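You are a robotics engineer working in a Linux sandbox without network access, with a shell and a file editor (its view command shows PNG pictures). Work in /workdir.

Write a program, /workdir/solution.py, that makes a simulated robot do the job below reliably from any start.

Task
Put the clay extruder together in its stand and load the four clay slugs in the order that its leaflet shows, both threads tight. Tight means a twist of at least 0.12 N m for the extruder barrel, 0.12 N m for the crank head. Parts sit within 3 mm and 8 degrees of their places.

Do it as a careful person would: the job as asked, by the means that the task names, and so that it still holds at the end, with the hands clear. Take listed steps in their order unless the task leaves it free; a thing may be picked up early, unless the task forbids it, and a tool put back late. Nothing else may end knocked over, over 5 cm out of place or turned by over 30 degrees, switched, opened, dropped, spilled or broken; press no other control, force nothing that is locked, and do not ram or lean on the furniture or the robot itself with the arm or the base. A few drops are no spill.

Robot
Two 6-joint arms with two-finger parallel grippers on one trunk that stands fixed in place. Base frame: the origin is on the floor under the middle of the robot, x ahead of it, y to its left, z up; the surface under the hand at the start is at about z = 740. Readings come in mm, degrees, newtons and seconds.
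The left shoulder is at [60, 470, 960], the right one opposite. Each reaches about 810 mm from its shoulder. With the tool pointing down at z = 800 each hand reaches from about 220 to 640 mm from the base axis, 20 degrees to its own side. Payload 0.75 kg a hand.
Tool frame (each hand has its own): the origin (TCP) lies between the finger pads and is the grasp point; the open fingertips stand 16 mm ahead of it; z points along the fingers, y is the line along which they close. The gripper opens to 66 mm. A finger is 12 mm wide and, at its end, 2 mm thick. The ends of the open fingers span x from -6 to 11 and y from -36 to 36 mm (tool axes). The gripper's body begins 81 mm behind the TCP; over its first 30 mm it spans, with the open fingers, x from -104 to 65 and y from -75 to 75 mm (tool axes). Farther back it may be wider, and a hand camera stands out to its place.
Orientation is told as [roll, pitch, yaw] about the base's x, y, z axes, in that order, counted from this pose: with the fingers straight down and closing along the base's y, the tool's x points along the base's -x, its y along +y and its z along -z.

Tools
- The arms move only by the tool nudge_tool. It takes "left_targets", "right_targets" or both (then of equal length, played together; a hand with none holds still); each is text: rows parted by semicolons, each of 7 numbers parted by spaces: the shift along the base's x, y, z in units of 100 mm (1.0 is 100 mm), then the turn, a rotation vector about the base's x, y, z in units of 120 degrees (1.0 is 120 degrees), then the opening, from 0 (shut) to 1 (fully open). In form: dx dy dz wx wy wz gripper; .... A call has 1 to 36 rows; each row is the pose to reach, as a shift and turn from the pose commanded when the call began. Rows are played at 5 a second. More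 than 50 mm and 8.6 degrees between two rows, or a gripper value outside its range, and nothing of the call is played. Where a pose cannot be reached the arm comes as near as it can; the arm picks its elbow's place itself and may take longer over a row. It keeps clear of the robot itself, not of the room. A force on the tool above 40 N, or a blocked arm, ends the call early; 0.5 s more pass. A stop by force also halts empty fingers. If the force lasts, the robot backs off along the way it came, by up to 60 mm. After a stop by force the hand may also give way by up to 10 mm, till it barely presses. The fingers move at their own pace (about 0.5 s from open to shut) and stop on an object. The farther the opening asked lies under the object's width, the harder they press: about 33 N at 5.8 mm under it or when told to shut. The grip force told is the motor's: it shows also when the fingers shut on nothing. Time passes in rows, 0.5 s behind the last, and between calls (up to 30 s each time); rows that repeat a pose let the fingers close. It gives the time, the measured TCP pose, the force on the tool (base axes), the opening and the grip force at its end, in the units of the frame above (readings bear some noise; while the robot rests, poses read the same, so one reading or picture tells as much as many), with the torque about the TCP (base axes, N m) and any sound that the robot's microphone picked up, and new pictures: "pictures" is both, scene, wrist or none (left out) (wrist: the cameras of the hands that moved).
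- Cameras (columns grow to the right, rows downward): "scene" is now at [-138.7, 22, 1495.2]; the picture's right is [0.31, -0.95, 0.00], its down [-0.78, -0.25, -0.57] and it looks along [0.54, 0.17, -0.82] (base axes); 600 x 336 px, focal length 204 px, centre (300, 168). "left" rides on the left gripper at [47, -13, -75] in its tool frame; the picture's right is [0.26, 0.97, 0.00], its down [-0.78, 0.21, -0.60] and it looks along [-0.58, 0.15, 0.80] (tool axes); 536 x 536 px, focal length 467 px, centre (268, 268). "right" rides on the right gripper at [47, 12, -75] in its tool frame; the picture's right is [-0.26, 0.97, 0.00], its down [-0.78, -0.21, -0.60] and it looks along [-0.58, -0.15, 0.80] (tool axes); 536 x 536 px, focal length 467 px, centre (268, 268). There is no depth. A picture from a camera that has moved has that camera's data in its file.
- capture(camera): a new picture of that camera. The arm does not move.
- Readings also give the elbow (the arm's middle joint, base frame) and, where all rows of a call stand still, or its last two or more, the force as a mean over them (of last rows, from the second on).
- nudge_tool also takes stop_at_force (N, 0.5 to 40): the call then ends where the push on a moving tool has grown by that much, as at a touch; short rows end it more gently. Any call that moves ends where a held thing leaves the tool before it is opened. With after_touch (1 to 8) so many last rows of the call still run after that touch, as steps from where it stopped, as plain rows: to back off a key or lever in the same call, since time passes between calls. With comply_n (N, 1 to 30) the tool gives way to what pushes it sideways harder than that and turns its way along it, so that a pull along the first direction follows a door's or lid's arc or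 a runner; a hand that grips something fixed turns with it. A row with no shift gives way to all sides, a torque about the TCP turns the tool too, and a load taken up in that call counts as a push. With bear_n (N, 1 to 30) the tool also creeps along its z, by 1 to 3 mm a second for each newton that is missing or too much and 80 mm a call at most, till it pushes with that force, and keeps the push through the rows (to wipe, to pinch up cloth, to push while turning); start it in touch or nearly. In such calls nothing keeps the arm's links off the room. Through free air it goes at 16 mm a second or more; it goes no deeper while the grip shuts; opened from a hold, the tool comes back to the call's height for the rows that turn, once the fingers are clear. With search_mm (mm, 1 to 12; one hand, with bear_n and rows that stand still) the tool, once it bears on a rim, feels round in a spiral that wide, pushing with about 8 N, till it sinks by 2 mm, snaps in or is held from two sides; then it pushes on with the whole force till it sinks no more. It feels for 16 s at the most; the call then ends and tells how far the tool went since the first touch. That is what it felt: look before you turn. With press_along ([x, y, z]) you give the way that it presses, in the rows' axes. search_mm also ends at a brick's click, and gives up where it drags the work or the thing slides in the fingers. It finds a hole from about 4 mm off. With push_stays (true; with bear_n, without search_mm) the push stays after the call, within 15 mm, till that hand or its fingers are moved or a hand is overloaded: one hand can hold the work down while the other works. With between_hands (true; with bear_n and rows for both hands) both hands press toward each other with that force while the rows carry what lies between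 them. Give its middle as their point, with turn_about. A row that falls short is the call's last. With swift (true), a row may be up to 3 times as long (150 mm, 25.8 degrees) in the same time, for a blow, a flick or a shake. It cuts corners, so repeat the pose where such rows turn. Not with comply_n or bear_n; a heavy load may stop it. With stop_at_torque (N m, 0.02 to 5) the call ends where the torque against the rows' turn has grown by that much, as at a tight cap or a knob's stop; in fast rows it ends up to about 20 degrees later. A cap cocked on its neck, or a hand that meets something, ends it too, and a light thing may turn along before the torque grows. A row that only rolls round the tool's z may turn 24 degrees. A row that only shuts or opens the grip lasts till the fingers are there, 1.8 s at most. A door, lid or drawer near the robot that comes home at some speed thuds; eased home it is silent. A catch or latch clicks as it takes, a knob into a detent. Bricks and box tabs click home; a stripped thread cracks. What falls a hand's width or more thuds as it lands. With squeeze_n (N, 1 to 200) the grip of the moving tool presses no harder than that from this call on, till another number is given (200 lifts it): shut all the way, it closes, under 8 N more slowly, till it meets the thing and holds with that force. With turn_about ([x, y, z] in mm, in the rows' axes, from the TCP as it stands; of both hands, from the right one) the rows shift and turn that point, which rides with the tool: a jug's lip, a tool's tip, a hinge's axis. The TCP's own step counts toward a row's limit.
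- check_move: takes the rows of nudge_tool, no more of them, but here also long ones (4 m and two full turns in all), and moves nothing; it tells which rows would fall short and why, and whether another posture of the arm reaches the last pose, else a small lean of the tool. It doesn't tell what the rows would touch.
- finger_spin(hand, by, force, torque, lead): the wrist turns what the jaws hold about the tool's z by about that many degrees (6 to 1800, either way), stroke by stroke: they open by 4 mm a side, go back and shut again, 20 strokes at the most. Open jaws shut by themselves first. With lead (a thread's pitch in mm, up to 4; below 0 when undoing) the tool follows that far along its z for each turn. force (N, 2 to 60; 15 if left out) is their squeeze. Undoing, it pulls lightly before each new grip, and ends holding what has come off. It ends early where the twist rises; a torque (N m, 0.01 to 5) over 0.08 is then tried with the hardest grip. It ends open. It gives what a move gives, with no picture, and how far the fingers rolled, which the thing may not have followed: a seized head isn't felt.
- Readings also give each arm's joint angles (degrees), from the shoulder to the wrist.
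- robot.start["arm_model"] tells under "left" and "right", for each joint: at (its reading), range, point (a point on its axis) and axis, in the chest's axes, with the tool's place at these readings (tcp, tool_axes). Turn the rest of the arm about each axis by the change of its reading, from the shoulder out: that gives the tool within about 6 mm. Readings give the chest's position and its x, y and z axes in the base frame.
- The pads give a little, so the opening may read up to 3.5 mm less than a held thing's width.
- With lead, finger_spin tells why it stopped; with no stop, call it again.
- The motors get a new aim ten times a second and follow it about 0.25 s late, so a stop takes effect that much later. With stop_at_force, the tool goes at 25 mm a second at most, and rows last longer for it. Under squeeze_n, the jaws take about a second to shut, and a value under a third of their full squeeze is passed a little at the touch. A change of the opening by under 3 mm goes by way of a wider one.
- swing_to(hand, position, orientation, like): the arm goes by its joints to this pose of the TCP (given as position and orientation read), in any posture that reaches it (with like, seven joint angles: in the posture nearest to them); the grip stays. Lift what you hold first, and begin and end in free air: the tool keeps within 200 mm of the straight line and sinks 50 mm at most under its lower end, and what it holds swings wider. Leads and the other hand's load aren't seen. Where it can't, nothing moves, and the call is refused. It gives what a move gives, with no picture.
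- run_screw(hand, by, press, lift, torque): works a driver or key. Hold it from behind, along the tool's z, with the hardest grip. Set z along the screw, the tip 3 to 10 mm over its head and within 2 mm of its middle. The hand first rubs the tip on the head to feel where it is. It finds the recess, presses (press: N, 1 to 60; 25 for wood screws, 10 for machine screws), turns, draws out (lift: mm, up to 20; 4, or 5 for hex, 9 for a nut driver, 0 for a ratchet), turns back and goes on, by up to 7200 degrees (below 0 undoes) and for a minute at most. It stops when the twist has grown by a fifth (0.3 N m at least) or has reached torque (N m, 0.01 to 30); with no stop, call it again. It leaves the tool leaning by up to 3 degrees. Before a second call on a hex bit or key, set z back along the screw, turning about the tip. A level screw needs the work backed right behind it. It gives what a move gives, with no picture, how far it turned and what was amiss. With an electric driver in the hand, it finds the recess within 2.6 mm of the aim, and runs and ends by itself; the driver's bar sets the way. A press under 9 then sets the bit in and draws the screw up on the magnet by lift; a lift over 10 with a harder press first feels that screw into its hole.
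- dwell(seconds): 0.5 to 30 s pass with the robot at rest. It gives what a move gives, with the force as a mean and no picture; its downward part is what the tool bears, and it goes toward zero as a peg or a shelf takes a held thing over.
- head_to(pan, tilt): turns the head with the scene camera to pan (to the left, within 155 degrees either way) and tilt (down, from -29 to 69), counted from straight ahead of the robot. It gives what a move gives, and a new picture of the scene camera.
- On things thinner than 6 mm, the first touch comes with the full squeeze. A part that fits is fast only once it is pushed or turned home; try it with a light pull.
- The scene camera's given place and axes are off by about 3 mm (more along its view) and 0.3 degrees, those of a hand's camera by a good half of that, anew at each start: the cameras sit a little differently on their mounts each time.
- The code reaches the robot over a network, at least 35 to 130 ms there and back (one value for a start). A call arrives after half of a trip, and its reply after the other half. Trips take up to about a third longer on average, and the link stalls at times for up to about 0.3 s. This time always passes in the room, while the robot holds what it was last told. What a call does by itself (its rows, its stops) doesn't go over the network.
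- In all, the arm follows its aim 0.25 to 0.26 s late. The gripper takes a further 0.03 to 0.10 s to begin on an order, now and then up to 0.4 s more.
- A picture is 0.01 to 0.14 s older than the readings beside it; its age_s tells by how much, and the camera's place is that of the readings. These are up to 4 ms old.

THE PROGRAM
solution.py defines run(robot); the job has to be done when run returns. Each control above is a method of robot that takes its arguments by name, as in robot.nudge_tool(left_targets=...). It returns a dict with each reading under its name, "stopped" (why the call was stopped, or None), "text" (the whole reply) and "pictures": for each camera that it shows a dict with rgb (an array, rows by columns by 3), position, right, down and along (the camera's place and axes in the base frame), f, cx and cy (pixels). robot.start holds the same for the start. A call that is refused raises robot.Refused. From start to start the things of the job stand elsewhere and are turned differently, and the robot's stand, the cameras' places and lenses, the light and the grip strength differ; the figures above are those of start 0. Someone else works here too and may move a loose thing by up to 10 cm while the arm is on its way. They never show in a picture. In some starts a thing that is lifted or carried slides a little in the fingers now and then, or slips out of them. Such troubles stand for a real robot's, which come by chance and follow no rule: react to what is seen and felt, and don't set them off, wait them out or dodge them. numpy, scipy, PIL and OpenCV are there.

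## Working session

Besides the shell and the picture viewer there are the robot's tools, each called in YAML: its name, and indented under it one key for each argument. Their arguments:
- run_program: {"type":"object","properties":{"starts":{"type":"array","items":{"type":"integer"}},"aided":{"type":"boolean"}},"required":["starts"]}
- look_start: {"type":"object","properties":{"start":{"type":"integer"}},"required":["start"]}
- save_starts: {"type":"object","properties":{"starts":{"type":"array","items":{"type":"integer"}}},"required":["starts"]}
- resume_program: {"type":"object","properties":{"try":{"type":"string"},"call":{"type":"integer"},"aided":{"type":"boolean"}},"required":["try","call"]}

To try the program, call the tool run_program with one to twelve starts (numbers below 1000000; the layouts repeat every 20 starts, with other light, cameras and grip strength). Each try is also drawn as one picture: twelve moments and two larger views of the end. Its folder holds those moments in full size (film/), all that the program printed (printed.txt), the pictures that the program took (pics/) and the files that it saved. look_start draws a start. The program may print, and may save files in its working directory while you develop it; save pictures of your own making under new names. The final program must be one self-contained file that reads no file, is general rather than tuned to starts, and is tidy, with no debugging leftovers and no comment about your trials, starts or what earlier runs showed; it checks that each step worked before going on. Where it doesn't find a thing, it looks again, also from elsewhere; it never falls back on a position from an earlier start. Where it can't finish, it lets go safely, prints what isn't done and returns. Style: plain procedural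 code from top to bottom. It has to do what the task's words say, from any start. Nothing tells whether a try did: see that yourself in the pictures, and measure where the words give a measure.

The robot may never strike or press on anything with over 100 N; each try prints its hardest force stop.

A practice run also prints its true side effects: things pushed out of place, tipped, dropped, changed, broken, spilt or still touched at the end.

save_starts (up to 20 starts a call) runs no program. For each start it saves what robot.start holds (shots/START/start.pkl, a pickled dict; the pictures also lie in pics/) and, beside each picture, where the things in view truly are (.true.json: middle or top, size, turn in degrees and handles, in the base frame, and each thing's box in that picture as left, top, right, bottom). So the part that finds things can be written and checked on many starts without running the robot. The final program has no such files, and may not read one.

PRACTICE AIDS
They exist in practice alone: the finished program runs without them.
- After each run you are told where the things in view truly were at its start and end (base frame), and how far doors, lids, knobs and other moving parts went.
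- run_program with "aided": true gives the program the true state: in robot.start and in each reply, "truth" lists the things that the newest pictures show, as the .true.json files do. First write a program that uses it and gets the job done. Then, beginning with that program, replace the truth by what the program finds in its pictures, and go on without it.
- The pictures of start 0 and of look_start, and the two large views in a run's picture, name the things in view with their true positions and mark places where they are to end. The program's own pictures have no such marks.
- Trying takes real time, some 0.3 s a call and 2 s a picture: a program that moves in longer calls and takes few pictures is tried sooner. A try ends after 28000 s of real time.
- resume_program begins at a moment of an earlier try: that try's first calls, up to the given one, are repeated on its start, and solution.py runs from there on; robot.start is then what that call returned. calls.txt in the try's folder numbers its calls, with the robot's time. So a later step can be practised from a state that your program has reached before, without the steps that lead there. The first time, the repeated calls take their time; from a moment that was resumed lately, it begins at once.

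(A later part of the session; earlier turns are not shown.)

```bash
cd /workdir; cat dev/src/60_handle.py dev/src/70_screw.py dev/e1.py dev/dbg.py
```

```text
# ---------------------------------------------------------------- picking up and putting in

SOCKET_TOP = 50.75


def assembly(job):
    """The stand with those parts in it that show from outside."""
    return joined([STAND] + [placed(PARTS[name]["shape"], *pose) for name, pose in job["seats"].items()])


def mouth(job):
    """The uppermost part in the stand, with its origin in the mouth that takes the next one, and that mouth's height."""
    if not job["seats"]:
        return raised(STAND, -SOCKET_TOP), SOCKET_TOP
    name, (_, seat) = list(job["seats"].items())[-1]
    return raised(PARTS[name]["shape"], -PARTS[name]["height"]), seat[2] + PARTS[name]["height"]


def grip_pose(grip, p, yaw, tilt):
    """The tool's pose for gripping an upright part that stands at p."""
    R = pointing(yaw, tilt)
    return R, p + UP * grip[0] - R @ [grip[1], 0, grip[2]]


def best_yaw(arm, grip, solids, points, R, p, tilt, period):
    """The yaw at which the hand best holds a part at this pose, and how well that suits."""
    middle = outward(arm, p)
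    first = middle + wrapped(heading(R[:, 1]) - middle, period) if period else middle
    yaws = [yaw for yaw in first + np.arange(-12, 13) * (period or 10) if abs(yaw - middle) <= 120]
    return max((comfort(arm, solids, points, *grip_pose(grip, p, yaw, tilt)) - abs(yaw - middle) / 90, yaw) for yaw in yaws)


def plan(job, name):
    """Choose the arm, the hand's tilt, and its yaws for picking a part up and for putting it in."""
    part = PARTS[name]
    R, p = job["places"][name]
    entry = job["stand"][1] + UP * mouth(job)[1]
    round_part, round_stand = obstacles(job, p), obstacles(job, entry)
    points = hand_points(part["width"] + 18)
    plans = []
    for arm, tilt in itertools.product(job["arms"], range(0, 45, 4)):
        picking, pick_yaw = best_yaw(arm, part["grip"], round_part, points, R, p, tilt, part["period"])
        putting, put_yaw = best_yaw(arm, part["grip"], round_stand, points, job["stand"][0], entry + UP * 15, tilt,
                                    60 if name == "nozzle" else 0)
        plans.append((min(picking, putting) - tilt / 8, dict(arm=arm, tilt=tilt, pick_yaw=pick_yaw, put_yaw=put_yaw,
                                                             comfort=min(picking, putting))))
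    return max(plans, key=lambda plan: plan[0])[1]


def set_fingers(job, arm, opening, **options):
    move(job, arm, [arm["aim"]] * 2, opening, **options)


def rise(job, arm, height):
    """Lift the tool straight up."""
    pose = tool_pose(arm)
    glide(job, arm, *lifted(arm, pose, pose[1][2] + height))


def over(arm, name, grip, R, p):
    """The pose from which the open fingers come down round a part, to the pose R, p."""
    return lifted(arm, (R, p - R[:, 2] * (PARTS[name]["height"] - grip[0] - grip[2] + 32)))


def close_in(job, arm, name, R, p):
    """Bring the open fingers down round a part and shut them."""
    part = PARTS[name]
    arm["asked"] = min(part["width"] + 18, FULL_OPENING)
    steer(job, arm, *lifted(arm, (R, p - R[:, 2] * 8)), 2.5, 4)
    steer(job, arm, R, p, 1.1, 1.3)
    set_fingers(job, arm, 0, squeeze_n=part["squeeze"])
    if not -4.5 < arm["opening"] - part["width"] < 6:
        raise Trouble(f"the fingers did not close on the {name}")


def pick(job, arm, name, yaw, tilt):
    """Grip a part and lift it."""
    part = PARTS[name]
    R_part, p_part = job["places"][name]
    travel(job, arm, *over(arm, name, part["grip"], *grip_pose(part["grip"], p_part, yaw, tilt)), FULL_OPENING)
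    fit = fit_part(look(job, arm), name, R_part, p_part, 4, 25)
    if fit["share"] < 0.5 or np.linalg.norm(fit["p"] - p_part) > 15:
        raise Trouble(f"the {name} is no longer where it was")
    job["places"][name] = fit["R"], fit["p"]
    close_in(job, arm, name, *grip_pose(part["grip"], fit["p"], yaw + heading((fit["R"] @ R_part.T)[:, 0]), tilt))
    R, p = tool_pose(arm)
    arm["load"] = dict(name=name, R=R.T @ fit["R"], p=R.T @ (fit["p"] - p) * [1, 0, 1])
    del job["places"][name]
    rise(job, arm, 25)
    look(job, arm)


def holding_pose(arm, R, p):
    """The tool's pose that holds its load at p, upright in the frame R, with the pads closing along that frame's y."""
    load = arm["load"]
    up = load["R"][:, 2]
    sideways = np.array([0, 1, 0]) - up * up[1]
    sideways /= np.linalg.norm(sideways)
    R_tool = R @ np.array([np.cross(sideways, up), sideways, up])
    return R_tool, p - R_tool @ load["p"]


def measure_mouth(job, view):
    """The pose of the stand's uppermost mouth as this picture shows it."""
    top, height = mouth(job)
    R, p = job["stand"][0], job["stand"][1] + UP * height
    shifts = [np.zeros(3)] + [3 * sign * axis for axis in np.eye(3) for sign in (1, -1)]
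    whole = best_fit(view, raised(assembly(job), -height), [(R, p + shift) for shift in shifts], [3, 3, 3, 1, 1, 1.5], 16)
    fit = fit_shape(view, top, whole["R"], whole["p"], [1, 1, 0.5, 0, 0, 1.5])
    if fit["share"] < 0.45 or fit["count"] < 20:
        raise Trouble("the extruder doesn't show as it should")
    return fit["R"], fit["p"]


def hover(job, arm, yaw):
    """Bring the load over the mouth, as little to one side as lets the camera see it, and measure both."""
    entry = job["stand"][1] + UP * mouth(job)[1]
    rim = entry + loop(15, 0)
    choices = []
    for x, y in itertools.product(range(-30, 31, 5), repeat=2):
        R, p = holding_pose(arm, turn(UP * yaw), entry + turn(UP * yaw) @ [x, y, 16])
        seen = visible(arm["view"], project(arm["view"], (rim - p) @ R)).mean()
        choices.append((min(seen, 0.85) - np.hypot(x, y) / 70 + min(slack(arm, R, p) - 3, 0) / 10, R, p))
    _, R, p = max(choices, key=lambda choice: choice[0])
    travel(job, arm, *lifted(arm, (R, p)))
    return measure_mouth(job, look(job, arm))


def load_place(arm):
    R, p = tool_pose(arm)
    return p + R @ arm["load"]["p"]


def lower_into(job, arm, R, entry, depth, hardest=4.0):
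    """Set the load into the mouth, down to this depth, pressing where it needs to. Gives how deep it got."""
    steer(job, arm, *holding_pose(arm, R, entry + R[:, 2] * 9), 2, 3)
    steer(job, arm, *holding_pose(arm, R, entry + R[:, 2] * max(3, -depth)), 0.7, 1.5)
    press = 0.0
    while press <= hardest and load_place(arm)[2] > entry[2] - depth + 0.8:
        before = load_place(arm)[2]
        glide(job, arm, *holding_pose(arm, R, entry + R[:, 2] * max(before - entry[2] - 4, -depth)), 2.0, press)
        if before - load_place(arm)[2] < 0.7:
            press += max(0.5, press)
    return entry[2] - load_place(arm)[2]


def let_go(job, arm, name):
    """Stop pressing, open the fingers and draw the hand up, clear of what it held."""
    arm["load"] = None
    glide(job, arm, *tool_pose(arm))
    set_fingers(job, arm, FULL_OPENING, squeeze_n=200)
    rise(job, arm, PARTS[name]["height"] - PARTS[name]["grip"][0] + 25)


def fingertip_room(arm):
    """How far the load's foot sticks out under the lowest corner of the fingertips."""
    load = arm["load"]
    return min((np.array([x, 0, 16]) - load["p"]) @ load["R"][:, 2] for x in (-3, 9))


def put_in(job, arm, name, yaw):
    """Put a part into the mouth and let go of it."""
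    R_mouth, entry = hover(job, arm, yaw)
    R = R_mouth @ turn(UP * (yaw - heading(R_mouth[:, 0])))
    if name == "nozzle":
        held = R_mouth.T @ holding_pose(arm, R, entry)[0] @ arm["load"]["R"]
        R = R @ turn(-UP * wrapped(heading(held[:, 0]), 60))
    threaded = "seat" in PARTS[name]
    depth = 6.0 if threaded else fingertip_room(arm) - 1.5
    if lower_into(job, arm, R, entry, depth, 1.0 if threaded else 4.0) < (2 if threaded else depth - 2):
        raise Trouble(f"the {name} did not go in")
    yaw = heading((job["stand"][0].T @ tool_pose(arm)[0] @ arm["load"]["R"])[:, 0])
    let_go(job, arm, name)
    if threaded or name == "nozzle":
        job["seats"][name] = turn(UP * yaw * (name == "crank")), UP * PARTS[name]["rest"]


# ---------------------------------------------------------------- screwing

PITCH = 1.5
BAR_PLAY = 22.0  # how far the crank's bar may be turned from the middle of the gap between the fingers


def plan_strokes(job, name):
    """Choose the arm and the least tilt that allow good strokes round the stand's axis, and their range of yaws."""
    foot = job["stand"][1] + job["seats"][name][1]
    plans = []
    for arm, tilt in itertools.product(job["arms"], range(0, 37, 4)):
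        middle = outward(arm, foot)
        sweep = next((angle for angle in range(0, 155, 2) for side in (-1, 1)
                      if slack(arm, *grip_pose(PARTS[name]["twist"], foot, middle + side * angle, tilt)) < 0), 155) - 2
        enough = 95 - BAR_PLAY if name == "crank" else 60
        plans.append((min(sweep, enough) - tilt / 20 + sweep / 1000, arm, tilt, (middle - sweep, middle + sweep)))
    return max(plans, key=lambda plan: plan[0])[1:]


def first_yaw(name, R, yaws):
    """The yaw at which the next stroke begins, with the part turned as R."""
    if name != "crank":
        return yaws[1]
    bar = yaws[1] + BAR_PLAY - (yaws[1] + BAR_PLAY - heading(R[:, 1])) % 180
    return min(yaws[1], bar if bar > yaws[0] + 60 else bar + BAR_PLAY)


def stroke(job, arm, name, angle):
    """Turn the gripped part clockwise, bearing down on it. Tells whether the thread's twist stopped the turn."""
    R, p = tool_pose(arm)
    axis = p + R @ [PARTS[name]["twist"][1], 0, PARTS[name]["twist"][2]]
    way = [(turn(-UP * turned) @ R, axis + turn(-UP * turned) @ (p - axis) - UP * PITCH * turned / 360)
           for turned in np.linspace(0, angle, int(angle / 5) + 2)]
    return play(job, arm, commands(arm, way, 3.0), stop_at_torque=0.1)


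def screw(job, name):
    """Screw a part that rests on its thread home, stroke by stroke."""
    part = PARTS[name]
    arm, tilt, yaws = plan_strokes(job, name)
    take_turn(job, arm)
    R_stand, p_stand = job["stand"]
    R, foot = R_stand @ job["seats"][name][0], p_stand + job["seats"][name][1]
    for _ in range(30):
        travel(job, arm, *over(arm, name, part["twist"], *grip_pose(part["twist"], foot, first_yaw(name, R, yaws), tilt)),
               FULL_OPENING)
        fit = fit_part(look(job, arm), name, R, foot, 3, 16, any_turn=True)
        if fit["share"] < 0.5:
            raise Trouble(f"the {name} doesn't stand in the stand as it should")
        R, foot = fit["R"], fit["p"]
        yaw = first_yaw(name, R, yaws)
        close_in(job, arm, name, *grip_pose(part["twist"], foot, yaw, tilt))
        stopped = stroke(job, arm, name, yaw - yaws[0])
        R = turn(UP * (heading(tool_pose(arm)[0][:, 1]) - 90 - yaw)) @ R
        job["seats"][name] = R_stand.T @ R, job["seats"][name][1]
        if stopped:
            proof(job, arm, name)
        let_go(job, arm, name)
        if stopped:
            job["seats"][name] = R_stand.T @ R, UP * part["seat"]
            return
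    raise Trouble(f"the {name} does not get tight")
def proof(job,arm,name):
    play(job,arm,[arm['aim']]*4);state(arm,'still')
    for k in range(2):
        R,p=tool_pose(arm)
        axis = p + R @ [PARTS[name]["twist"][1], 0, PARTS[name]["twist"][2]]
        c=commands(arm,[(turn(-UP*a)@R,axis+turn(-UP*a)@(p-axis)) for a in(1,2,3)],3.)
        play(job,arm,c[:-1]+c[-2:-1]*3);state(arm,'proof')
@guarded
def run(robot):
    job=dict(robot=robot,arms=[new_arm(robot.start,s) for s in('left','right')],stand=None,places={},seats={},clutter=[])
    for arm in job['arms']: take_over(job,arm)
    survey(job);log('stand',brief(job['stand']),job['order'])
    calibrate(job);log('stand',brief(job['stand']),[a['offsets'] for a in job['arms']],[brief(a['camera']) for a in job['arms']])
    checkpoint(job,'calibrated')
    for name in('crank','barrel'): locate(job,name)
    for name in('nozzle','die','barrel',*job['order'],'piston','crank'):
        checkpoint(job,name)
        locate(job,name);c=plan(job,name);arm=take_turn(job,c['arm'])
        pick(job,arm,name,c['pick_yaw'],c['tilt'])
        put_in(job,arm,name,c['put_yaw']);snap(job,arm,'after')
        if 'seat' in PARTS[name]:
            checkpoint(job,name+'_in');screw(job,name)
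        if name in('barrel','piston','crank'):
            look_at(job,arm,job['stand'][1]+UP*100,230,0,16);snap(job,arm,'side')
    for arm in job['arms']: park(job,arm)
import pickle,os,time,sys
np.set_printoptions(precision=1,suppress=True,linewidth=220)
class Wrap:
    def __init__(s,robot): s.r=robot;s.start=robot.start;s.Refused=robot.Refused;s.n=0;s.t=0;s.last=robot.start
    def __getattr__(s,name):
        f=getattr(s.r,name)
        def g(**k):
            s.n+=1;r=f(**k);s.t=r.get('clock',s.t);s.last=r
            if r.get('stopped'): log('STOP',name,r['stopped'])
            known=('clock','left_','right_','chest','head pan','stops so','left joints','right joints')
            extra=[l for l in r['text'].splitlines() if l.strip() and not l.startswith(known)]
            if extra: log('TEXT',name,' | '.join(extra)[:400])
            return r
        return g
W=None;NV=[0]
LOG=[None]
def log(*a):
    LOG[0]=LOG[0] or open('log.txt','w');print('%4d %6.1f'%(W.n,W.t),*a,flush=True,file=LOG[0])
def fitstr(f): return 'share %.2f n %d p %s r %s sd %s'%(f['share'],f['count'],f['p'],turn_of(f['R']),np.sqrt(np.diag(f['cov'])))
_make_view=make_view
def make_view(pic):
    v=_make_view(pic);v['rgb']=np.asarray(pic['rgb']);return v
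def overlay(v,shape,R,p,tag):
    P,uv,n,o=edge_points(v,shape,R,p);im=np.ascontiguousarray(v['rgb'][::-1,::-1,::-1]);uv=535-uv;size=400
    im=(255*(im/255.)**.75).astype(np.uint8)
    c,hf=((uv.min(0)+uv.max(0))/2,np.ptp(uv,axis=0).max()/2+25) if len(uv) else (np.array([268,268]),268)
    s=size/(2*hf);M=np.array([[s,0,-(c[0]-hf)*s],[0,s,-(c[1]-hf)*s]]);o=cv2.warpAffine(im,M,(size,size),flags=cv2.INTER_CUBIC)
    for u in uv: cv2.circle(o,tuple(int(x) for x in M@np.r_[u,1]*8),8,(0,0,255),-1,cv2.LINE_AA,3)
    NV[0]+=1;cv2.putText(o,'%d %s'%(W.n,tag),(3,14),0,.5,(0,255,255));os.makedirs('ov',exist_ok=True);cv2.imwrite('ov/%04d_%03d_%s.png'%(W.n,NV[0],tag.split()[0]),o)
def keep(v,**k):
    os.makedirs('views',exist_ok=True)
    pickle.dump(dict({a:b for a,b in v.items() if a!='smooth'},**k),open('views/%04d_%03d.pkl'%(W.n,NV[0]),'wb'))
_best_fit=best_fit
def best_fit(view,shape,starts,spread,search):
    f=_best_fit(view,shape,starts,spread,search);who=sys._getframe(1).f_code.co_name
    log('  fit',who,fitstr(f),'from',starts[0][1]);overlay(view,shape,f['R'],f['p'],who+' %.2f'%f['share']);keep(view,who=who,fit=f,start=starts[0],shape=shape)
    return f
_steer=steer;_move=move;TR=[None]
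def move(job,arm,poses,*a,**k):
    _move(job,arm,poses,*a,**k)
    if TR[0]: TR[0]()
def steer(job,arm,R,p,*a,**k):
    out=[]
    def note():
        Rn,pn=tool_pose(arm);m=p-pn;out.append('%.1f,%.1f,%.1f/%.1f'%(*m,np.linalg.norm(turn_of(R@Rn.T))))
    note();TR[0]=note
    try: return _steer(job,arm,R,p,*a,**k)
    finally: TR[0]=None;log('  steer',*a,' '.join(out),'| lead',arm['trim'])
_travel=travel
def travel(job,arm,R,p,*a,**k):
    t=W.t;_travel(job,arm,R,p,*a,**k);log('  travel',arm['side'],'%.0fs'%(W.t-t),'miss',p-tool_pose(arm)[1])
def state(arm,tag):
    r=arm['reply'];s=arm['side'];R,p=tool_pose(arm)
    log(' ',tag,'tcp',p,'yaw %.1f'%(heading(R[:,1])-90),'F',np.array(r[s+'_force']),'T',r[s+'_torque'][2],'op',arm['opening'])
_stroke=stroke
def stroke(job,arm,name,angle,*a,**k):
    state(arm,'grip');r=_stroke(job,arm,name,angle,*a,**k);state(arm,'stroke %.0f'%angle);return r
def brief(x):
    if isinstance(x,dict): return x['side'] if 'side' in x else '' if 'robot' in x or 'smooth' in x else '{'+' '.join('%s=%s'%(k,brief(v)) for k,v in x.items())+'}'
    if isinstance(x,np.ndarray): return 'R'+str(turn_of(x)) if x.shape==(3,3) else str(x)
    if isinstance(x,(tuple,list)): return '('+' '.join(brief(v) for v in x[:6])+')'
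    if isinstance(x,float): return '%.2f'%x
    return str(x)
def traced(name,before=False):
    f=globals()[name]
    def g(*a,**k):
        if before: log(name,*[brief(x) for x in a])
        try: r=f(*a,**k)
        except Trouble as e: log(name,'TROUBLE',e);raise
        if not before: log(' ',name,*([] if before else [brief(x) for x in a]),'->',brief(r))
        return r
    globals()[name]=g
_lower_into=lower_into
def lower_into(job,arm,R,entry,*a,**k):
    global glide
    g=glide;out=[]
    def glide(job,arm,*b,**kk):
        g(job,arm,*b,**kk)
        if len(b)>3: out.append('%g:%.1f,%.1f,%.1f'%(b[3],*(load_place(arm)-entry)))
    try: return _lower_into(job,arm,R,entry,*a,**k)
    finally: glide=g;log('  down',' '.join(out))
_rise=rise
def rise(job,arm,h):
    p=tool_pose(arm)[1];_rise(job,arm,h);log('  rise',h,tool_pose(arm)[1]-p)
for _n in('plan','measure_mouth','lower_into','recognise','fingertip_room','plan_strokes'): traced(_n)
for _n in('locate','pick','put_in','look_at','screw'): traced(_n,True)
_set_fingers=set_fingers
def set_fingers(job,arm,opening,**k):
    _set_fingers(job,arm,opening,**k);log('  fingers',opening,'->',arm['opening'],arm['reply'][arm['side']+'_grasp_force'])
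def checkpoint(job,tag):
    os.makedirs('ck',exist_ok=True);pickle.dump({k:v for k,v in job.items() if k!='robot'},open('ck/%04d_%s.pkl'%(W.n,tag),'wb'));log('CHECKPOINT',tag)
def restore(path):
    job=pickle.load(open(path,'rb'));job['robot']=W;W.n=int(os.path.basename(path)[:4]);return job
def snap(job,arm,tag):
    v=tool_view(job,arm);os.makedirs('ov',exist_ok=True);im=np.ascontiguousarray(v['rgb'][::-1,::-1,::-1]);NV[0]+=1
    cv2.putText(im,'%d %s'%(W.n,tag),(3,14),0,.5,(0,255,255));cv2.imwrite('ov/%04d_%03d_snap.png'%(W.n,NV[0]),im)
    R,p=tool_pose(arm);keep(dict(v,R=R@v['R'],p=R@v['p']+p),who=tag,stand=job['stand'])

def guarded(body):
    def run(robot):
        global W;W=Wrap(robot)
        try: body(W)
        except Exception as e:
            import traceback;log(traceback.format_exc());print('EXC',repr(e))
    return run

CALLS=[]
_play=play
def play(job,arm,poses,*a,**k):
    before=arm['aim'];r=_play(job,arm,poses,*a,**k);rp=arm['reply'];sd=arm['side']
    CALLS.append(dict(n=W.n,t=W.t,side=sd,rows=len(poses),qc=inverse(arm,*poses[-1]),qr=inverse(arm,*arm['read']),qj=np.delete(rp[sd+'_joint angles'],2),aim=poses[-1],read=arm['read'],true=tool_pose(arm),
        F=rp[sd+'_force'],T=rp[sd+'_torque'],op=arm['opening'],stopped=r,tag=TAG[0],load=arm['load'] and dict(arm['load'])))
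    with open('calls.pkl','ab') as f: pickle.dump(CALLS[-1],f)
    return r
TAG=['']
```

```bash
cd /workdir; cat dev/src/20_fit.py dev/src/25_spot.py
```

```text
# ---------------------------------------------------------------- fitting shapes to pictures

def project(view, points):
    """Pixel coordinates of base-frame points."""
    local = (np.asarray(points, float) - view["p"]) @ view["R"]
    return local[..., :2] / np.maximum(local[..., 2:], 1.0) * view["f"] + view["c"]


def at_height(view, pixels, z):
    """The base-frame points at height z that lie behind these pixels."""
    flat = (np.asarray(pixels, float) - view["c"]) / view["f"]
    rays = np.concatenate([flat, np.ones_like(flat[..., :1])], -1) @ view["R"].T
    return view["p"] + rays * (z - view["p"][2]) / np.minimum(rays[..., 2:], -1e-3)


def sample(image, pixels):
    pixels = np.asarray(pixels, np.float32)
    return cv2.remap(image, pixels[..., 0], pixels[..., 1], cv2.INTER_LINEAR, borderMode=cv2.BORDER_REPLICATE)


def visible(view, pixels):
    """Which pixels lie inside the picture and are not covered by the hand or its load."""
    rows, columns = view["covered"].shape
    u, v = np.round(pixels).astype(int).T
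    inside = (u > 3) & (v > 3) & (u < columns - 4) & (v < rows - 4)
    return inside & (view["covered"][np.clip(v, 0, rows - 1), np.clip(u, 0, columns - 1)] == 0)


def outlines(view, shape, R, p):
    """The lines of a shape that may show as edges: each solid's silhouette, then the creases."""
    lines = []
    for points in shape["solids"]:
        order = cv2.convexHull(project(view, points @ R.T + p).astype(np.float32), returnPoints=False)[:, 0]
        lines.append(points[np.append(order, order[0])])
    return lines + shape["creases"]


def edge_points(view, shape, R, p, spacing=4.0):
    """Visible points along a shape's edges: in its own frame, in pixels, their normals, and their lines."""
    points, normals, owners = [], [], []
    for owner, line in enumerate(outlines(view, shape, R, p)):
        steps = np.diff(project(view, line @ R.T + p), axis=0)
        lengths = np.linalg.norm(steps, axis=1) + 1e-9
        ends = np.cumsum(lengths)
        along = np.arange(spacing / 2, min(ends[-1], 4000.0), spacing)
        k = np.searchsorted(ends, along)
        points.append(line[k + 1] - (line[k + 1] - line[k]) * ((ends[k] - along) / lengths[k])[:, None])
        normals.append(steps[k][:, ::-1] * [1, -1] / lengths[k, None])
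        owners.append(np.full(len(k), owner))
    points, normals, owners = np.vstack(points), np.vstack(normals), np.concatenate(owners)
    pixels = project(view, points @ R.T + p)
    keep = visible(view, pixels)
    points, pixels, normals, owners = points[keep], pixels[keep], normals[keep], owners[keep]
    to_eye = R.T @ (view["p"] - p) - points
    keep = np.ones(len(points), bool)
    for planes in shape["planes"]:
        facing = to_eye @ planes[:, :3].T
        cross = -(points @ planes[:, :3].T + planes[:, 3] + 0.15) / np.where(np.abs(facing) < 1e-9, 1e-9, facing)
        keep &= np.where(facing < 0, cross, 0).max(1).clip(0) >= np.where(facing >= 0, cross, 1).min(1)
    return points[keep], pixels[keep], normals[keep], owners[keep]


def edge_profiles(view, pixels, normals, reach):
    """Offsets along each normal, and how clear an edge lies at each of them (0 to 1)."""
    offsets = np.arange(-reach - 1.5, reach + 1.6, 0.5)
    line = pixels[:, None] + offsets[None, :, None] * normals[:, None]
    sideways = normals[:, None, ::-1] * [1, -1]
    colour = sum(sample(view["smooth"], line + k * sideways) for k in (-1.5, 0.0, 1.5)) / 3
    change = np.linalg.norm(colour[:, 4:] - colour[:, :-4], axis=2)
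    before, middle, after = change[:, :-2], change[:, 1:-1], change[:, 2:]
    peak = (middle >= before) & (middle > after)
    shift = 0.25 * (before - after) / np.minimum(before - 2 * middle + after, -1e-6)
    contrast = middle / (colour[:, 3:-3].mean(2) + 25)
    return offsets[3:-3] + np.where(peak, shift, 0), peak * contrast ** 2 / (contrast ** 2 + 0.12 ** 2)


def best_shift(view, pixels, normals, reach):
    """The shift in pixels that lays the most edge points on edges."""
    offsets, clear = edge_profiles(view, pixels, normals, int(reach * 1.5))
    clear = cv2.GaussianBlur(clear.astype(np.float32), (11, 1), 2.5)
    grid = np.arange(-reach, reach + 0.1, 1.5)
    shifts = np.stack(np.meshgrid(grid, grid), -1).reshape(-1, 2)
    index = np.round(shifts @ normals.T * 2 + (clear.shape[1] - 1) / 2).astype(int)
    score = clear[np.arange(len(pixels)), index.clip(0, clear.shape[1] - 1)].sum(1)
    return shifts[np.argmax(score * (1 - 0.1 * (shifts ** 2).sum(1) / reach ** 2))]


def fit_shape(view, shape, R, p, spread, search=0):
    """Move a shape from the pose R, p until its edges lie on those of the picture.

    spread: how far the pose may be off (mm along, then degrees about, the base axes).
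    search: how many pixels off it may be at first.
    Gives the pose, the share of edge points that met an edge, their number, and the covariance.
    """
    R_given, p_given = R, np.array(p, float)
    p = p_given.copy()
    spread = np.maximum(spread, 1e-3)
    prior = np.diag(1.0 / spread ** 2)
    result = dict(R=R, p=p, share=0.0, count=0, cov=np.linalg.inv(prior))
    for reach, widths in ((search, ()), (8, (4, 3, 2)), (5, (2, 1.5, 1)), (3, (1, 0.8, 0.7))):
        points, pixels, normals, _ = edge_points(view, shape, R, p)
        if len(points) < 12:
            return result
        if not widths:
            if reach:
                middle = R @ points.mean(0) + p
                slope = (project(view, middle + np.diag(spread[:3])) - project(view, middle)).T
                p = p + spread[:3] * (np.linalg.pinv(slope) @ best_shift(view, pixels, normals, reach))
            continue
        offsets, clear = edge_profiles(view, pixels, normals, reach)
        for width in np.repeat(widths, 2):
            arms = points @ R.T
            local = (arms + p - view["p"]) @ view["R"]
            flat = local[:, :2] / local[:, 2:]
            moved = ((flat * view["f"] + view["c"] - pixels) * normals).sum(1)
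            slope = np.c_[normals, -(flat * normals).sum(1)] * view["f"] / local[:, 2:] @ view["R"].T
            jacobian = np.c_[slope, np.radians(np.cross(arms, slope))]
            gaps = offsets - moved[:, None]
            match = clear * np.exp(-0.5 * (gaps / width) ** 2)
            total = match.sum(1) + 1e-9
            weight = total / (total + 0.25) / (4 * width ** 2)
            information = jacobian.T * weight @ jacobian + prior
            drift = np.r_[p - p_given, turn_of(R @ R_given.T)]
            step = np.linalg.solve(information, jacobian.T @ (weight * (match * gaps).sum(1) / total) - prior @ drift)
            R, p = turn(step[3:]) @ R, p + step[:3]
    met = (clear * (np.abs(gaps) < 1.3)).max(1)
    return dict(R=R, p=p, share=float(np.minimum(2 * met, 1).mean()), count=len(points), cov=np.linalg.inv(information))


def cover(view, shape, R, p, margin=5):
    """Mark the part of the picture that a shape hides."""
    for points in shape["solids"]:
        hull = cv2.convexHull(project(view, points @ R.T + p).clip(-9000, 9000).astype(np.int32))
        cv2.fillConvexPoly(view["covered"], hull, 1)
        cv2.polylines(view["covered"], [hull], True, 1, 2 * margin)


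# ---------------------------------------------------------------- finding things by their colours

CELL = 2.0
GRID = np.stack(np.meshgrid(np.arange(120, 780, CELL), np.arange(-560, 560, CELL), indexing="ij"), -1)


def make_view(picture):
    left, _, right = np.linalg.svd(np.array([picture["right"], picture["down"], picture["along"]]).T)
    rgb = np.asarray(picture["rgb"], np.float32)
    return dict(R=left @ right, p=np.array(picture["position"], float), f=picture["f"],
                c=np.array([picture["cx"], picture["cy"]]) - 0.5, smooth=cv2.GaussianBlur(rgb, (0, 0), 0.6),
                covered=np.zeros(rgb.shape[:2], np.uint8))


def tints_of(colours, background):
    """Tints against a background colour. Darkness counts for less, since shade darkens everything."""
    red, green, blue = np.moveaxis(np.log((colours + 8) / (background + 8)), -1, 0)
    brightness = (red + green + blue) / 3
    return np.stack([red - green, blue - green, np.maximum(brightness, 0.35 * brightness)], -1).astype(np.float32)


def likeness(tints, colour):
    """How much of a colour each tint holds, from 0 to 1; for None, how much it stands out at all."""
    if colour is None:
        return np.clip(np.linalg.norm(tints, axis=-1) / 0.2 - 0.3, 0, 1)
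    wanted = np.array(TINTS[colour], np.float32)
    along = tints @ wanted / (wanted @ wanted)
    across = np.linalg.norm(tints - along[..., None] * wanted, axis=-1)
    return np.clip(along, 0, 1) * np.exp(-(across / (0.05 + 0.3 * np.linalg.norm(wanted))) ** 2)


def from_above(view, image, height):
    """An image of this view redrawn over the grid, as it would be if all lay at this height over the table."""
    pixels = project(view, np.dstack([GRID, np.full(GRID.shape[:2], TABLE + height)]))
    seen = visible(view, pixels.reshape(-1, 2)).reshape(GRID.shape[:2])
    return sample(image, pixels), seen


def table_tints(view, area):
    """The picture's tints against the table, whose colour is the usual one in this area of the grid."""
    colours, seen = from_above(view, view["smooth"], 0)
    colours = colours[seen & area] if (seen & area).any() else view["smooth"].reshape(-1, 3)
    return tints_of(view["smooth"], np.median(colours, axis=0))


def standing_out(view, image, height, radius):
    """For each grid cell, by how much an image is higher in a disc there than in the ring round it."""
    values, seen = from_above(view, image, height)
    steps = np.arange(-int((radius + 12) / CELL), int((radius + 12) / CELL) + 1) * CELL
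    distance = np.hypot(*np.meshgrid(steps, steps))
    disc, ring = distance <= 0.8 * radius, (distance > radius + 4) & (distance <= radius + 12)
    return cv2.filter2D((values * seen).astype(np.float32), -1, disc / disc.sum() - ring / ring.sum())


def peaks(scores, least, count):
    """The highest separate peaks of a score over the grid, as (score, place on the table)."""
    tops = np.argwhere((scores > least) & (scores == cv2.dilate(scores, np.ones((13, 13), np.uint8))))
    found = [(float(scores[row, column]), np.append(GRID[row, column], TABLE)) for row, column in tops]
    return sorted(found, key=lambda peak: -peak[0])[:count]


def work_area(stand, leaflet):
    """1 over the table round the stand, fading outwards; 0 at its socket and behind the leaflet's foot."""
    before_leaflet = (GRID - leaflet[1][:2]) @ leaflet[0][:2, 0] < -6
    local = np.abs((GRID - stand[1][:2]) @ stand[0][:2, :2])
    fading = np.clip(1 - np.maximum(local[..., 1] - 285, 0) / 150, 0.3, 1)
    return (fading * before_leaflet * (local.max(2) < 420) * (local.max(2) > 25)).astype(np.float32)


def spot(job, view, name):
    """Where the picture shows something like this part, as (score, place), the best first."""
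    tints = table_tints(view, job["area"] == 1)
    scores = [weight * standing_out(view, likeness(tints, colour), height, radius)
              for colour, height, radius, weight in PARTS[name]["marks"]]
    return peaks(sum(scores) * (scores[0] > 0.06) * job["area"], 0.12, 4)


def find_stand(view):
    """The stand's pose from afar, or None."""
    teal = from_above(view, likeness(table_tints(view, np.abs(GRID - [420, 0]).max(2) < 170), "teal"), 14)[0]
    scores = 2 * cv2.blur(teal, (70, 50)) - cv2.blur(teal, (100, 80))
    fits = [fit_shape(view, STAND, turn(UP * yaw), place, [15, 15, 2, 0.2, 0.2, 10], 4)
            for _, place in peaks(scores, 0.15, 2) for yaw in range(-45, 46, 15)]
    best = max(fits, key=lambda fit: fit["share"], default=None)
    return (turn(UP * heading(best["R"][:, 0])), np.append(best["p"][:2], TABLE)) if best and best["share"] > 0.45 else None


def find_leaflet(view, stand):
    """The pose of the leaflet behind the stand, or None. Its two dark green drawings tell it from others."""
    dark = [(0, left, up) for left in (-113, -128, -175, -190) for up in (24, 50, 77)] + [(0, 170, 215), (0, 130, 212)]
    paper = [(0, left, up) for left in (-98, -20, 20, 80, 120, 180) for up in (24, 50, 77)] + [(0, -130, 8), (0, -180, 8)]
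    brightness = np.log(view["smooth"].mean(2) + 8)
    places = stand + np.array(list(itertools.product(range(80, 320, 5), range(-160, 160, 5), [0])))
    trials = []
    for R in (turn(UP * yaw) for yaw in range(-30, 31, 4)):
        light, shade = (sample(brightness, project(view, places[:, None] + np.array(marks) @ (R @ PAGE).T))
                        for marks in (paper, dark))
        scores = light.mean(1) - light.std(1) - shade.mean(1) - shade.std(1) / 2
        trials.append((scores.max(), R, places[scores.argmax()]))
    fits = [fit_shape(view, LEAFLET, R, p, [10, 10, 3, 0.3, 0.3, 4]) for _, R, p in sorted(trials, key=lambda t: -t[0])[:4]]
    best = max(fits, key=lambda fit: fit["share"])
    return (best["R"], best["p"]) if best["share"] > 0.7 else None


def read_order(view, leaflet):
    """The slugs' colours as the leaflet's steps 5 to 8 show them, or None if that isn't clear."""
    R, p = leaflet

    def colours_at(places):
        return sample(view["smooth"], project(view, p + np.array(places) @ (R @ PAGE).T)[None])[0]

    patch = np.array(list(itertools.product([0], range(-5, 6), range(-5, 6))))
    shown = []
    for icon in SLUG_ICONS:
        paper = np.median(colours_at(patch + icon + [0, 5, -28]), axis=0)
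        red, blue, brightness = tints_of(colours_at(patch + icon), paper).mean(0)
        shown.append("pink" if red > 0.17 else "purple" if blue > 0.13 else "black" if brightness < -0.17 else "white")
    return shown if sorted(shown) == sorted(SLUG_COLOURS) else None


def clutter(job, view):
    """Whatever stands about, as (shape, R, p): low things for small spots, high ones for larger dark patches."""
    tints = table_tints(view, job["area"] == 1)
    spots = standing_out(view, likeness(tints, None), 8, 12) * (job["area"] > 0)
    found = [(SMALL_THING, np.eye(3), place) for _, place in peaks(spots, 0.45, 40)]
    dark, seen = from_above(view, (tints[..., 2] < -0.22).astype(np.uint8), 0)
    dark = cv2.morphologyEx(dark * seen, cv2.MORPH_OPEN, np.ones((5, 5), np.uint8))
    for column, row, width, depth, _ in cv2.connectedComponentsWithStats(dark)[2][1:]:
        if 60 < CELL * min(depth, width) and CELL * max(depth, width) < 170:
            shape = make_shape([box([0, 0, 0], [CELL * depth, CELL * width, 65])])
            found.append((shape, np.eye(3), np.append(GRID[row, column], TABLE)))
    return found
```

```bash
cd /workdir; cat dev/src/40_see.py dev/src/50_find.py; cat dev/lg.sh dev/ov.py; ls runs; ls runs/018_start0
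```

```text
# ---------------------------------------------------------------- looking with the hand's camera

ORIGIN = np.eye(3), np.zeros(3)
LOWEST_LOOK = TABLE + 135


def tool_view(job, arm):
    """A new picture of the hand's camera, placed in the tool's frame, with the fingers marked as covered."""
    move(job, arm, [arm["aim"]], pictures="wrist")
    view = make_view(arm["reply"]["pictures"][arm["side"]])
    R, p = arm["read"]
    view["R"], view["p"] = arm["camera"] or (R.T @ view["R"], R.T @ (view["p"] - p))
    if not arm["camera"]:
        find_camera(arm, view)
    cover(view, fingers(max(arm["opening"], 17)), *ORIGIN)
    return view


def find_camera(arm, view):
    """Learn how the camera sits on its mount, from where it sees the open fingertips."""
    view["covered"][int(0.62 * len(view["covered"])):] = 1
    fit = fit_shape(view, fingers(arm["opening"]), *ORIGIN, [1.7] * 3 + [0.17] * 3, 20)
    view["covered"][:] = 0
    if fit["share"] > 0.6:
        arm["camera"] = view["R"], view["p"] = fit["R"].T @ view["R"], fit["R"].T @ (view["p"] - fit["p"])


def best_fit(view, shape, starts, spread, search):
    fits = [fit_shape(view, shape, R, p, spread, search) for R, p in starts]
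    return max(fits, key=lambda fit: fit["share"] * min(fit["count"], 40))


def measure_load(arm, view):
    """Measure how the part sits between the pads now. It may have slid along them, or swung about them."""
    load = arm["load"]
    part = PARTS[load["name"]]
    pivot = load["p"] + load["R"][:, 2] * part["grip"][0]
    shape = raised(part["shape"], -part["grip"][0])
    starts = [(turn([0, swing, 0]) @ load["R"], pivot + shift * load["R"][:, 2])
              for swing, shift in ((0, 0), (0, 3), (0, -3), (-6, 0), (6, 0))]
    fit = best_fit(view, shape, starts, [2.5, 0.4, 2.5, 0.7, 3, 0.7], 10)
    if fit["share"] < 0.45:
        raise Trouble(f"the {load['name']} is not in the fingers as it should be")
    load.update(R=fit["R"], p=fit["p"] - fit["R"][:, 2] * part["grip"][0])
    cover(view, part["shape"], load["R"], load["p"], 4)


def look(job, arm):
    """A new picture of the hand's camera, placed in the base frame. A held part is measured anew in it."""
    view = tool_view(job, arm)
    if arm["load"]:
        measure_load(arm, view)
    arm["view"] = view
    R, p = tool_pose(arm)
    return dict(view, R=R @ view["R"], p=R @ view["p"] + p)


def look_at(job, arm, target, distance=270.0, swing=0.0, tilt=0.0):
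    """Take a picture of a place from afar, with the hand turned as near to swing and tilt as suits."""
    solids, points = obstacles(job, target), hand_points(FULL_OPENING)
    camera = np.array([47, -12 * np.sign(arm["shoulder"][1]), -75])
    sight = np.array([-0.49, 0.12 * np.sign(arm["shoulder"][1]), 0.86])
    choices = []
    for turned, tilted in itertools.product(range(-80, 81, 20), range(-16, 33, 8)):
        R = pointing(outward(arm, target) + turned, tilted)
        p = target - R @ (camera + distance * sight)
        p[2] = max(p[2], LOWEST_LOOK)
        line = np.linspace(target, p + R @ camera, 30)[2:]
        hidden = clearance(solids, line + UP * 6) < 6
        choices.append((min(comfort(arm, solids, points, R, p - UP * SAG), 8) - 6 * hidden
                        - abs(turned - swing) / 40 - abs(tilted - tilt) / 12, R, p))
    score, R, p = max(choices, key=lambda choice: choice[0])
    if score < -6:
        raise Trouble(f"the {arm['side']} hand can't get a view of the place")
    travel(job, arm, R, p, FULL_OPENING)
    return look(job, arm)


def calibrate(job):
    """Learn how far each joint lies from its reading, and where the stand is, from several views of the stand."""
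    state = np.zeros(18)
    cov = np.diag(np.square([1.5, 1.5, 1.5, 3, 3, 3] * 2 + [15, 15, 0.7, 0.1, 0.1, 6]))
    R_given, p_given = job["stand"]
    shape = raised(STAND, -30)
    for first, arm in zip((0, 6), job["arms"]):
        good = 0
        for distance, swing, tilt in ((310, 0, 0), (230, 60, 0), (230, -60, 0), (260, 0, 24), (220, 0, -8),
                                      (300, 40, 8), (300, -40, 8)):
            R, p = job["stand"][0], job["stand"][1] + UP * 30
            view = look_at(job, arm, p, distance, swing, tilt)
            jacobian = forward(arm, inverse(arm, *arm["read"]))[2]
            model = np.c_[np.zeros((6, 12)), np.eye(6)]
            model[:, first:first + 6] = -jacobian
            model[:3, first:first + 6] -= np.radians(np.cross(jacobian[3:].T, p - arm["read"][1])).T
            doubt = model @ cov @ model.T + np.diag(np.square([1, 1, 1, 0.3, 0.3, 0.3]))
            errors = np.random.default_rng(0).multivariate_normal(np.zeros(6), doubt, 10 if good else 40)
            fit = best_fit(view, shape, [(turn(error[3:]) @ R, p + error[:3]) for error in errors],
                           2 * np.sqrt(np.diag(doubt)) + 1, 20 if good else 45)
            if fit["share"] < 0.5 or not arm["camera"]:
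                continue
            gain = cov @ model.T @ np.linalg.inv(doubt + 2 * fit["cov"])
            state += gain @ np.r_[fit["p"] - p, turn_of(fit["R"] @ R.T)]
            cov -= gain @ model @ cov
            job["arms"][0]["offsets"], job["arms"][1]["offsets"] = state[:6].copy(), state[6:12].copy()
            job["stand"] = turn(state[15:]) @ R_given, p_given + state[12:15]
            good += 1
            if good == 5:
                break
        park(job, arm)
        if good < 3:
            raise Trouble(f"the {arm['side']} hand's camera doesn't make out the stand")


# ---------------------------------------------------------------- finding the parts

def scene_view(job, pan=0.0, tilt=56.0):
    """A picture of the head's camera, with both arms out of its way."""
    for arm in job["arms"]:
        park(job, arm)
    return make_view(job["robot"].head_to(pan=pan, tilt=tilt)["pictures"]["scene"])


def survey(job):
    """Find the stand and the leaflet, and read the slugs' order."""
    for pan, tilt in ((0, 56), (0, 45), (15, 50), (-15, 50), (8, 38), (-8, 62)):
        view = scene_view(job, pan, tilt)
        stand = find_stand(view)
        leaflet = stand and find_leaflet(view, stand[1])
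        order = leaflet and read_order(view, leaflet)
        if order:
            job.update(stand=stand, leaflet=leaflet, order=order, area=work_area(stand, leaflet))
            job["clutter"] = clutter(job, view)
            return
    raise Trouble("the stand and its leaflet were not made out")


def fit_part(view, name, R, p, doubt, search, any_turn=False):
    """Fit an upright part near this pose. Its place is least sure along the line of sight."""
    part = PARTS[name]
    turns = range(0, part["period"], 15) if any_turn and part["period"] else [0]
    away = turn(UP * heading(p - view["p"]))[:, 0]
    shifts = (0, -1, 1, -2, 2) if len(turns) == 1 else (0, -1, 1)
    starts = [(turn(UP * angle) @ R, p + shift * doubt * away) for angle in turns for shift in shifts]
    return best_fit(view, part["shape"], starts, [doubt, doubt, 2.5, 0.5, 0.5, 8 if part["period"] else 0], search)


def recognise(job, view, name):
    """The pose of a part in a picture of a hand's camera, or None."""
    fits = []
    for score, place in spot(job, view, name)[:3]:
        fit = fit_part(view, name, np.eye(3), place + UP * (15 if name == "die" else 0), 9, 16, any_turn=True)
        if fit["share"] > 0.6 and fit["count"] > 20:
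            fits.append((fit["share"] + score / 2, fit["R"], fit["p"]))
    return max(fits, key=lambda fit: fit[0])[1:] if fits else None


def nearer_arm(job, place):
    return min(job["arms"], key=lambda arm: np.linalg.norm((place - arm["shoulder"])[:2]))


def places_to_look(job, name):
    """Where a part may be: as the head's camera shows it, where it was last seen, then all over the table."""
    known = job["places"].pop(name, None)
    view = scene_view(job)
    job["clutter"] = clutter(job, view)
    cover(view, assembly(job), *job["stand"], 0)
    for other, pose in job["places"].items():
        if other in ("crank", "barrel"):
            cover(view, PARTS[other]["shape"], *pose, 1)
    spotted = [place for _, place in spot(job, view, name)[:3]]
    return spotted[:1] + ([known[1]] if known else []) + spotted[1:] + [
        job["stand"][1] + [x, y, 0] for y in (0, 150, -150, 300, -300) for x in (110, -20, -150)]


def locate(job, name):
    """Find a part and note its pose, as a hand's camera sees it in the middle of its picture."""
    for place in places_to_look(job, name):
        for _ in range(2):
            arm = take_turn(job, nearer_arm(job, place))
            pose = recognise(job, look_at(job, arm, place + UP * PARTS[name]["height"] / 2), name)
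            if not pose:
                break
            if np.linalg.norm(pose[1] - place) < 45:
                job["places"][name] = pose
                return
            place = pose[1]
    raise Trouble(f"the {name} was not found")


def take_turn(job, arm):
    """Have the other arm make room for this one."""
    park(job, job["arms"][arm is job["arms"][0]])
    return arm
#!/bin/bash
# lg.sh run from to : compact log
awk -v a=${2:-0} -v b=${3:-99999} '$1+0>=a && $1+0<=b' /workdir/runs/$1*/log.txt | grep -v 'look_at\|fit calibrate\|fit fit_part\|^  File\|^    [a-zA-Z~^]\|recognise\|^ *[~^]*$' | sed -e 's/ sd \[[^]]*\]//; s/ from \[[^]]*\]//; s/| lead.*//; s/  */ /g; s/\[ /[/g; s/ \]/]/g' | cut -c1-${W:-250}
import sys,glob,cv2,numpy as np
# ov.py run cols size pattern...   (pattern: glob on file name, or a-b call range)
run,cols,size=sys.argv[1],int(sys.argv[2]),int(sys.argv[3]);fs=[]
for r in run.split(','):
  al=sorted(glob.glob('/workdir/runs/%s*/ov/*.png'%r))
  for a in sys.argv[4:] or ['*']:
    if a[0].isdigit() and '-' in a:
        lo,hi=map(int,a.split('-'));fs+=[f for f in al if lo<=int(f.split('/')[-1][:4])<=hi]
    elif a.isdigit(): fs+=[f for f in al if int(f.split('/')[-1][:4])==int(a)]
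    else: fs+=[f for f in al if a=='*' or a in f.split('/')[-1]]
T=[cv2.resize(cv2.imread(f),(size,size),interpolation=cv2.INTER_AREA) for f in fs];print(len(T))
while len(T)%cols:T.append(T[0]*0)
cv2.imwrite('/workdir/view/tmp.png',np.vstack([np.hstack(T[k:k+cols]) for k in range(0,len(T),cols)]))
002_start1
003_start0
004_start0
005_start11
006_start0
007_start12
007_start16
007_start18
007_start2
007_start3
007_start7
008_start0
008_start11
009_start11
010_start11
010_start2
011_start1
011_start4
011_start5
012_start0
012_start11
012_start2
013_start0
014_start0
015_start11
016_start3
016_start4
017_start11
017_start3
017_start4
018_start0
018_start11
018_start2
018_start3
calls.pkl
calls.txt
ck
film
film.png
log.txt
ov
pics
printed.txt
solution.py
views
```

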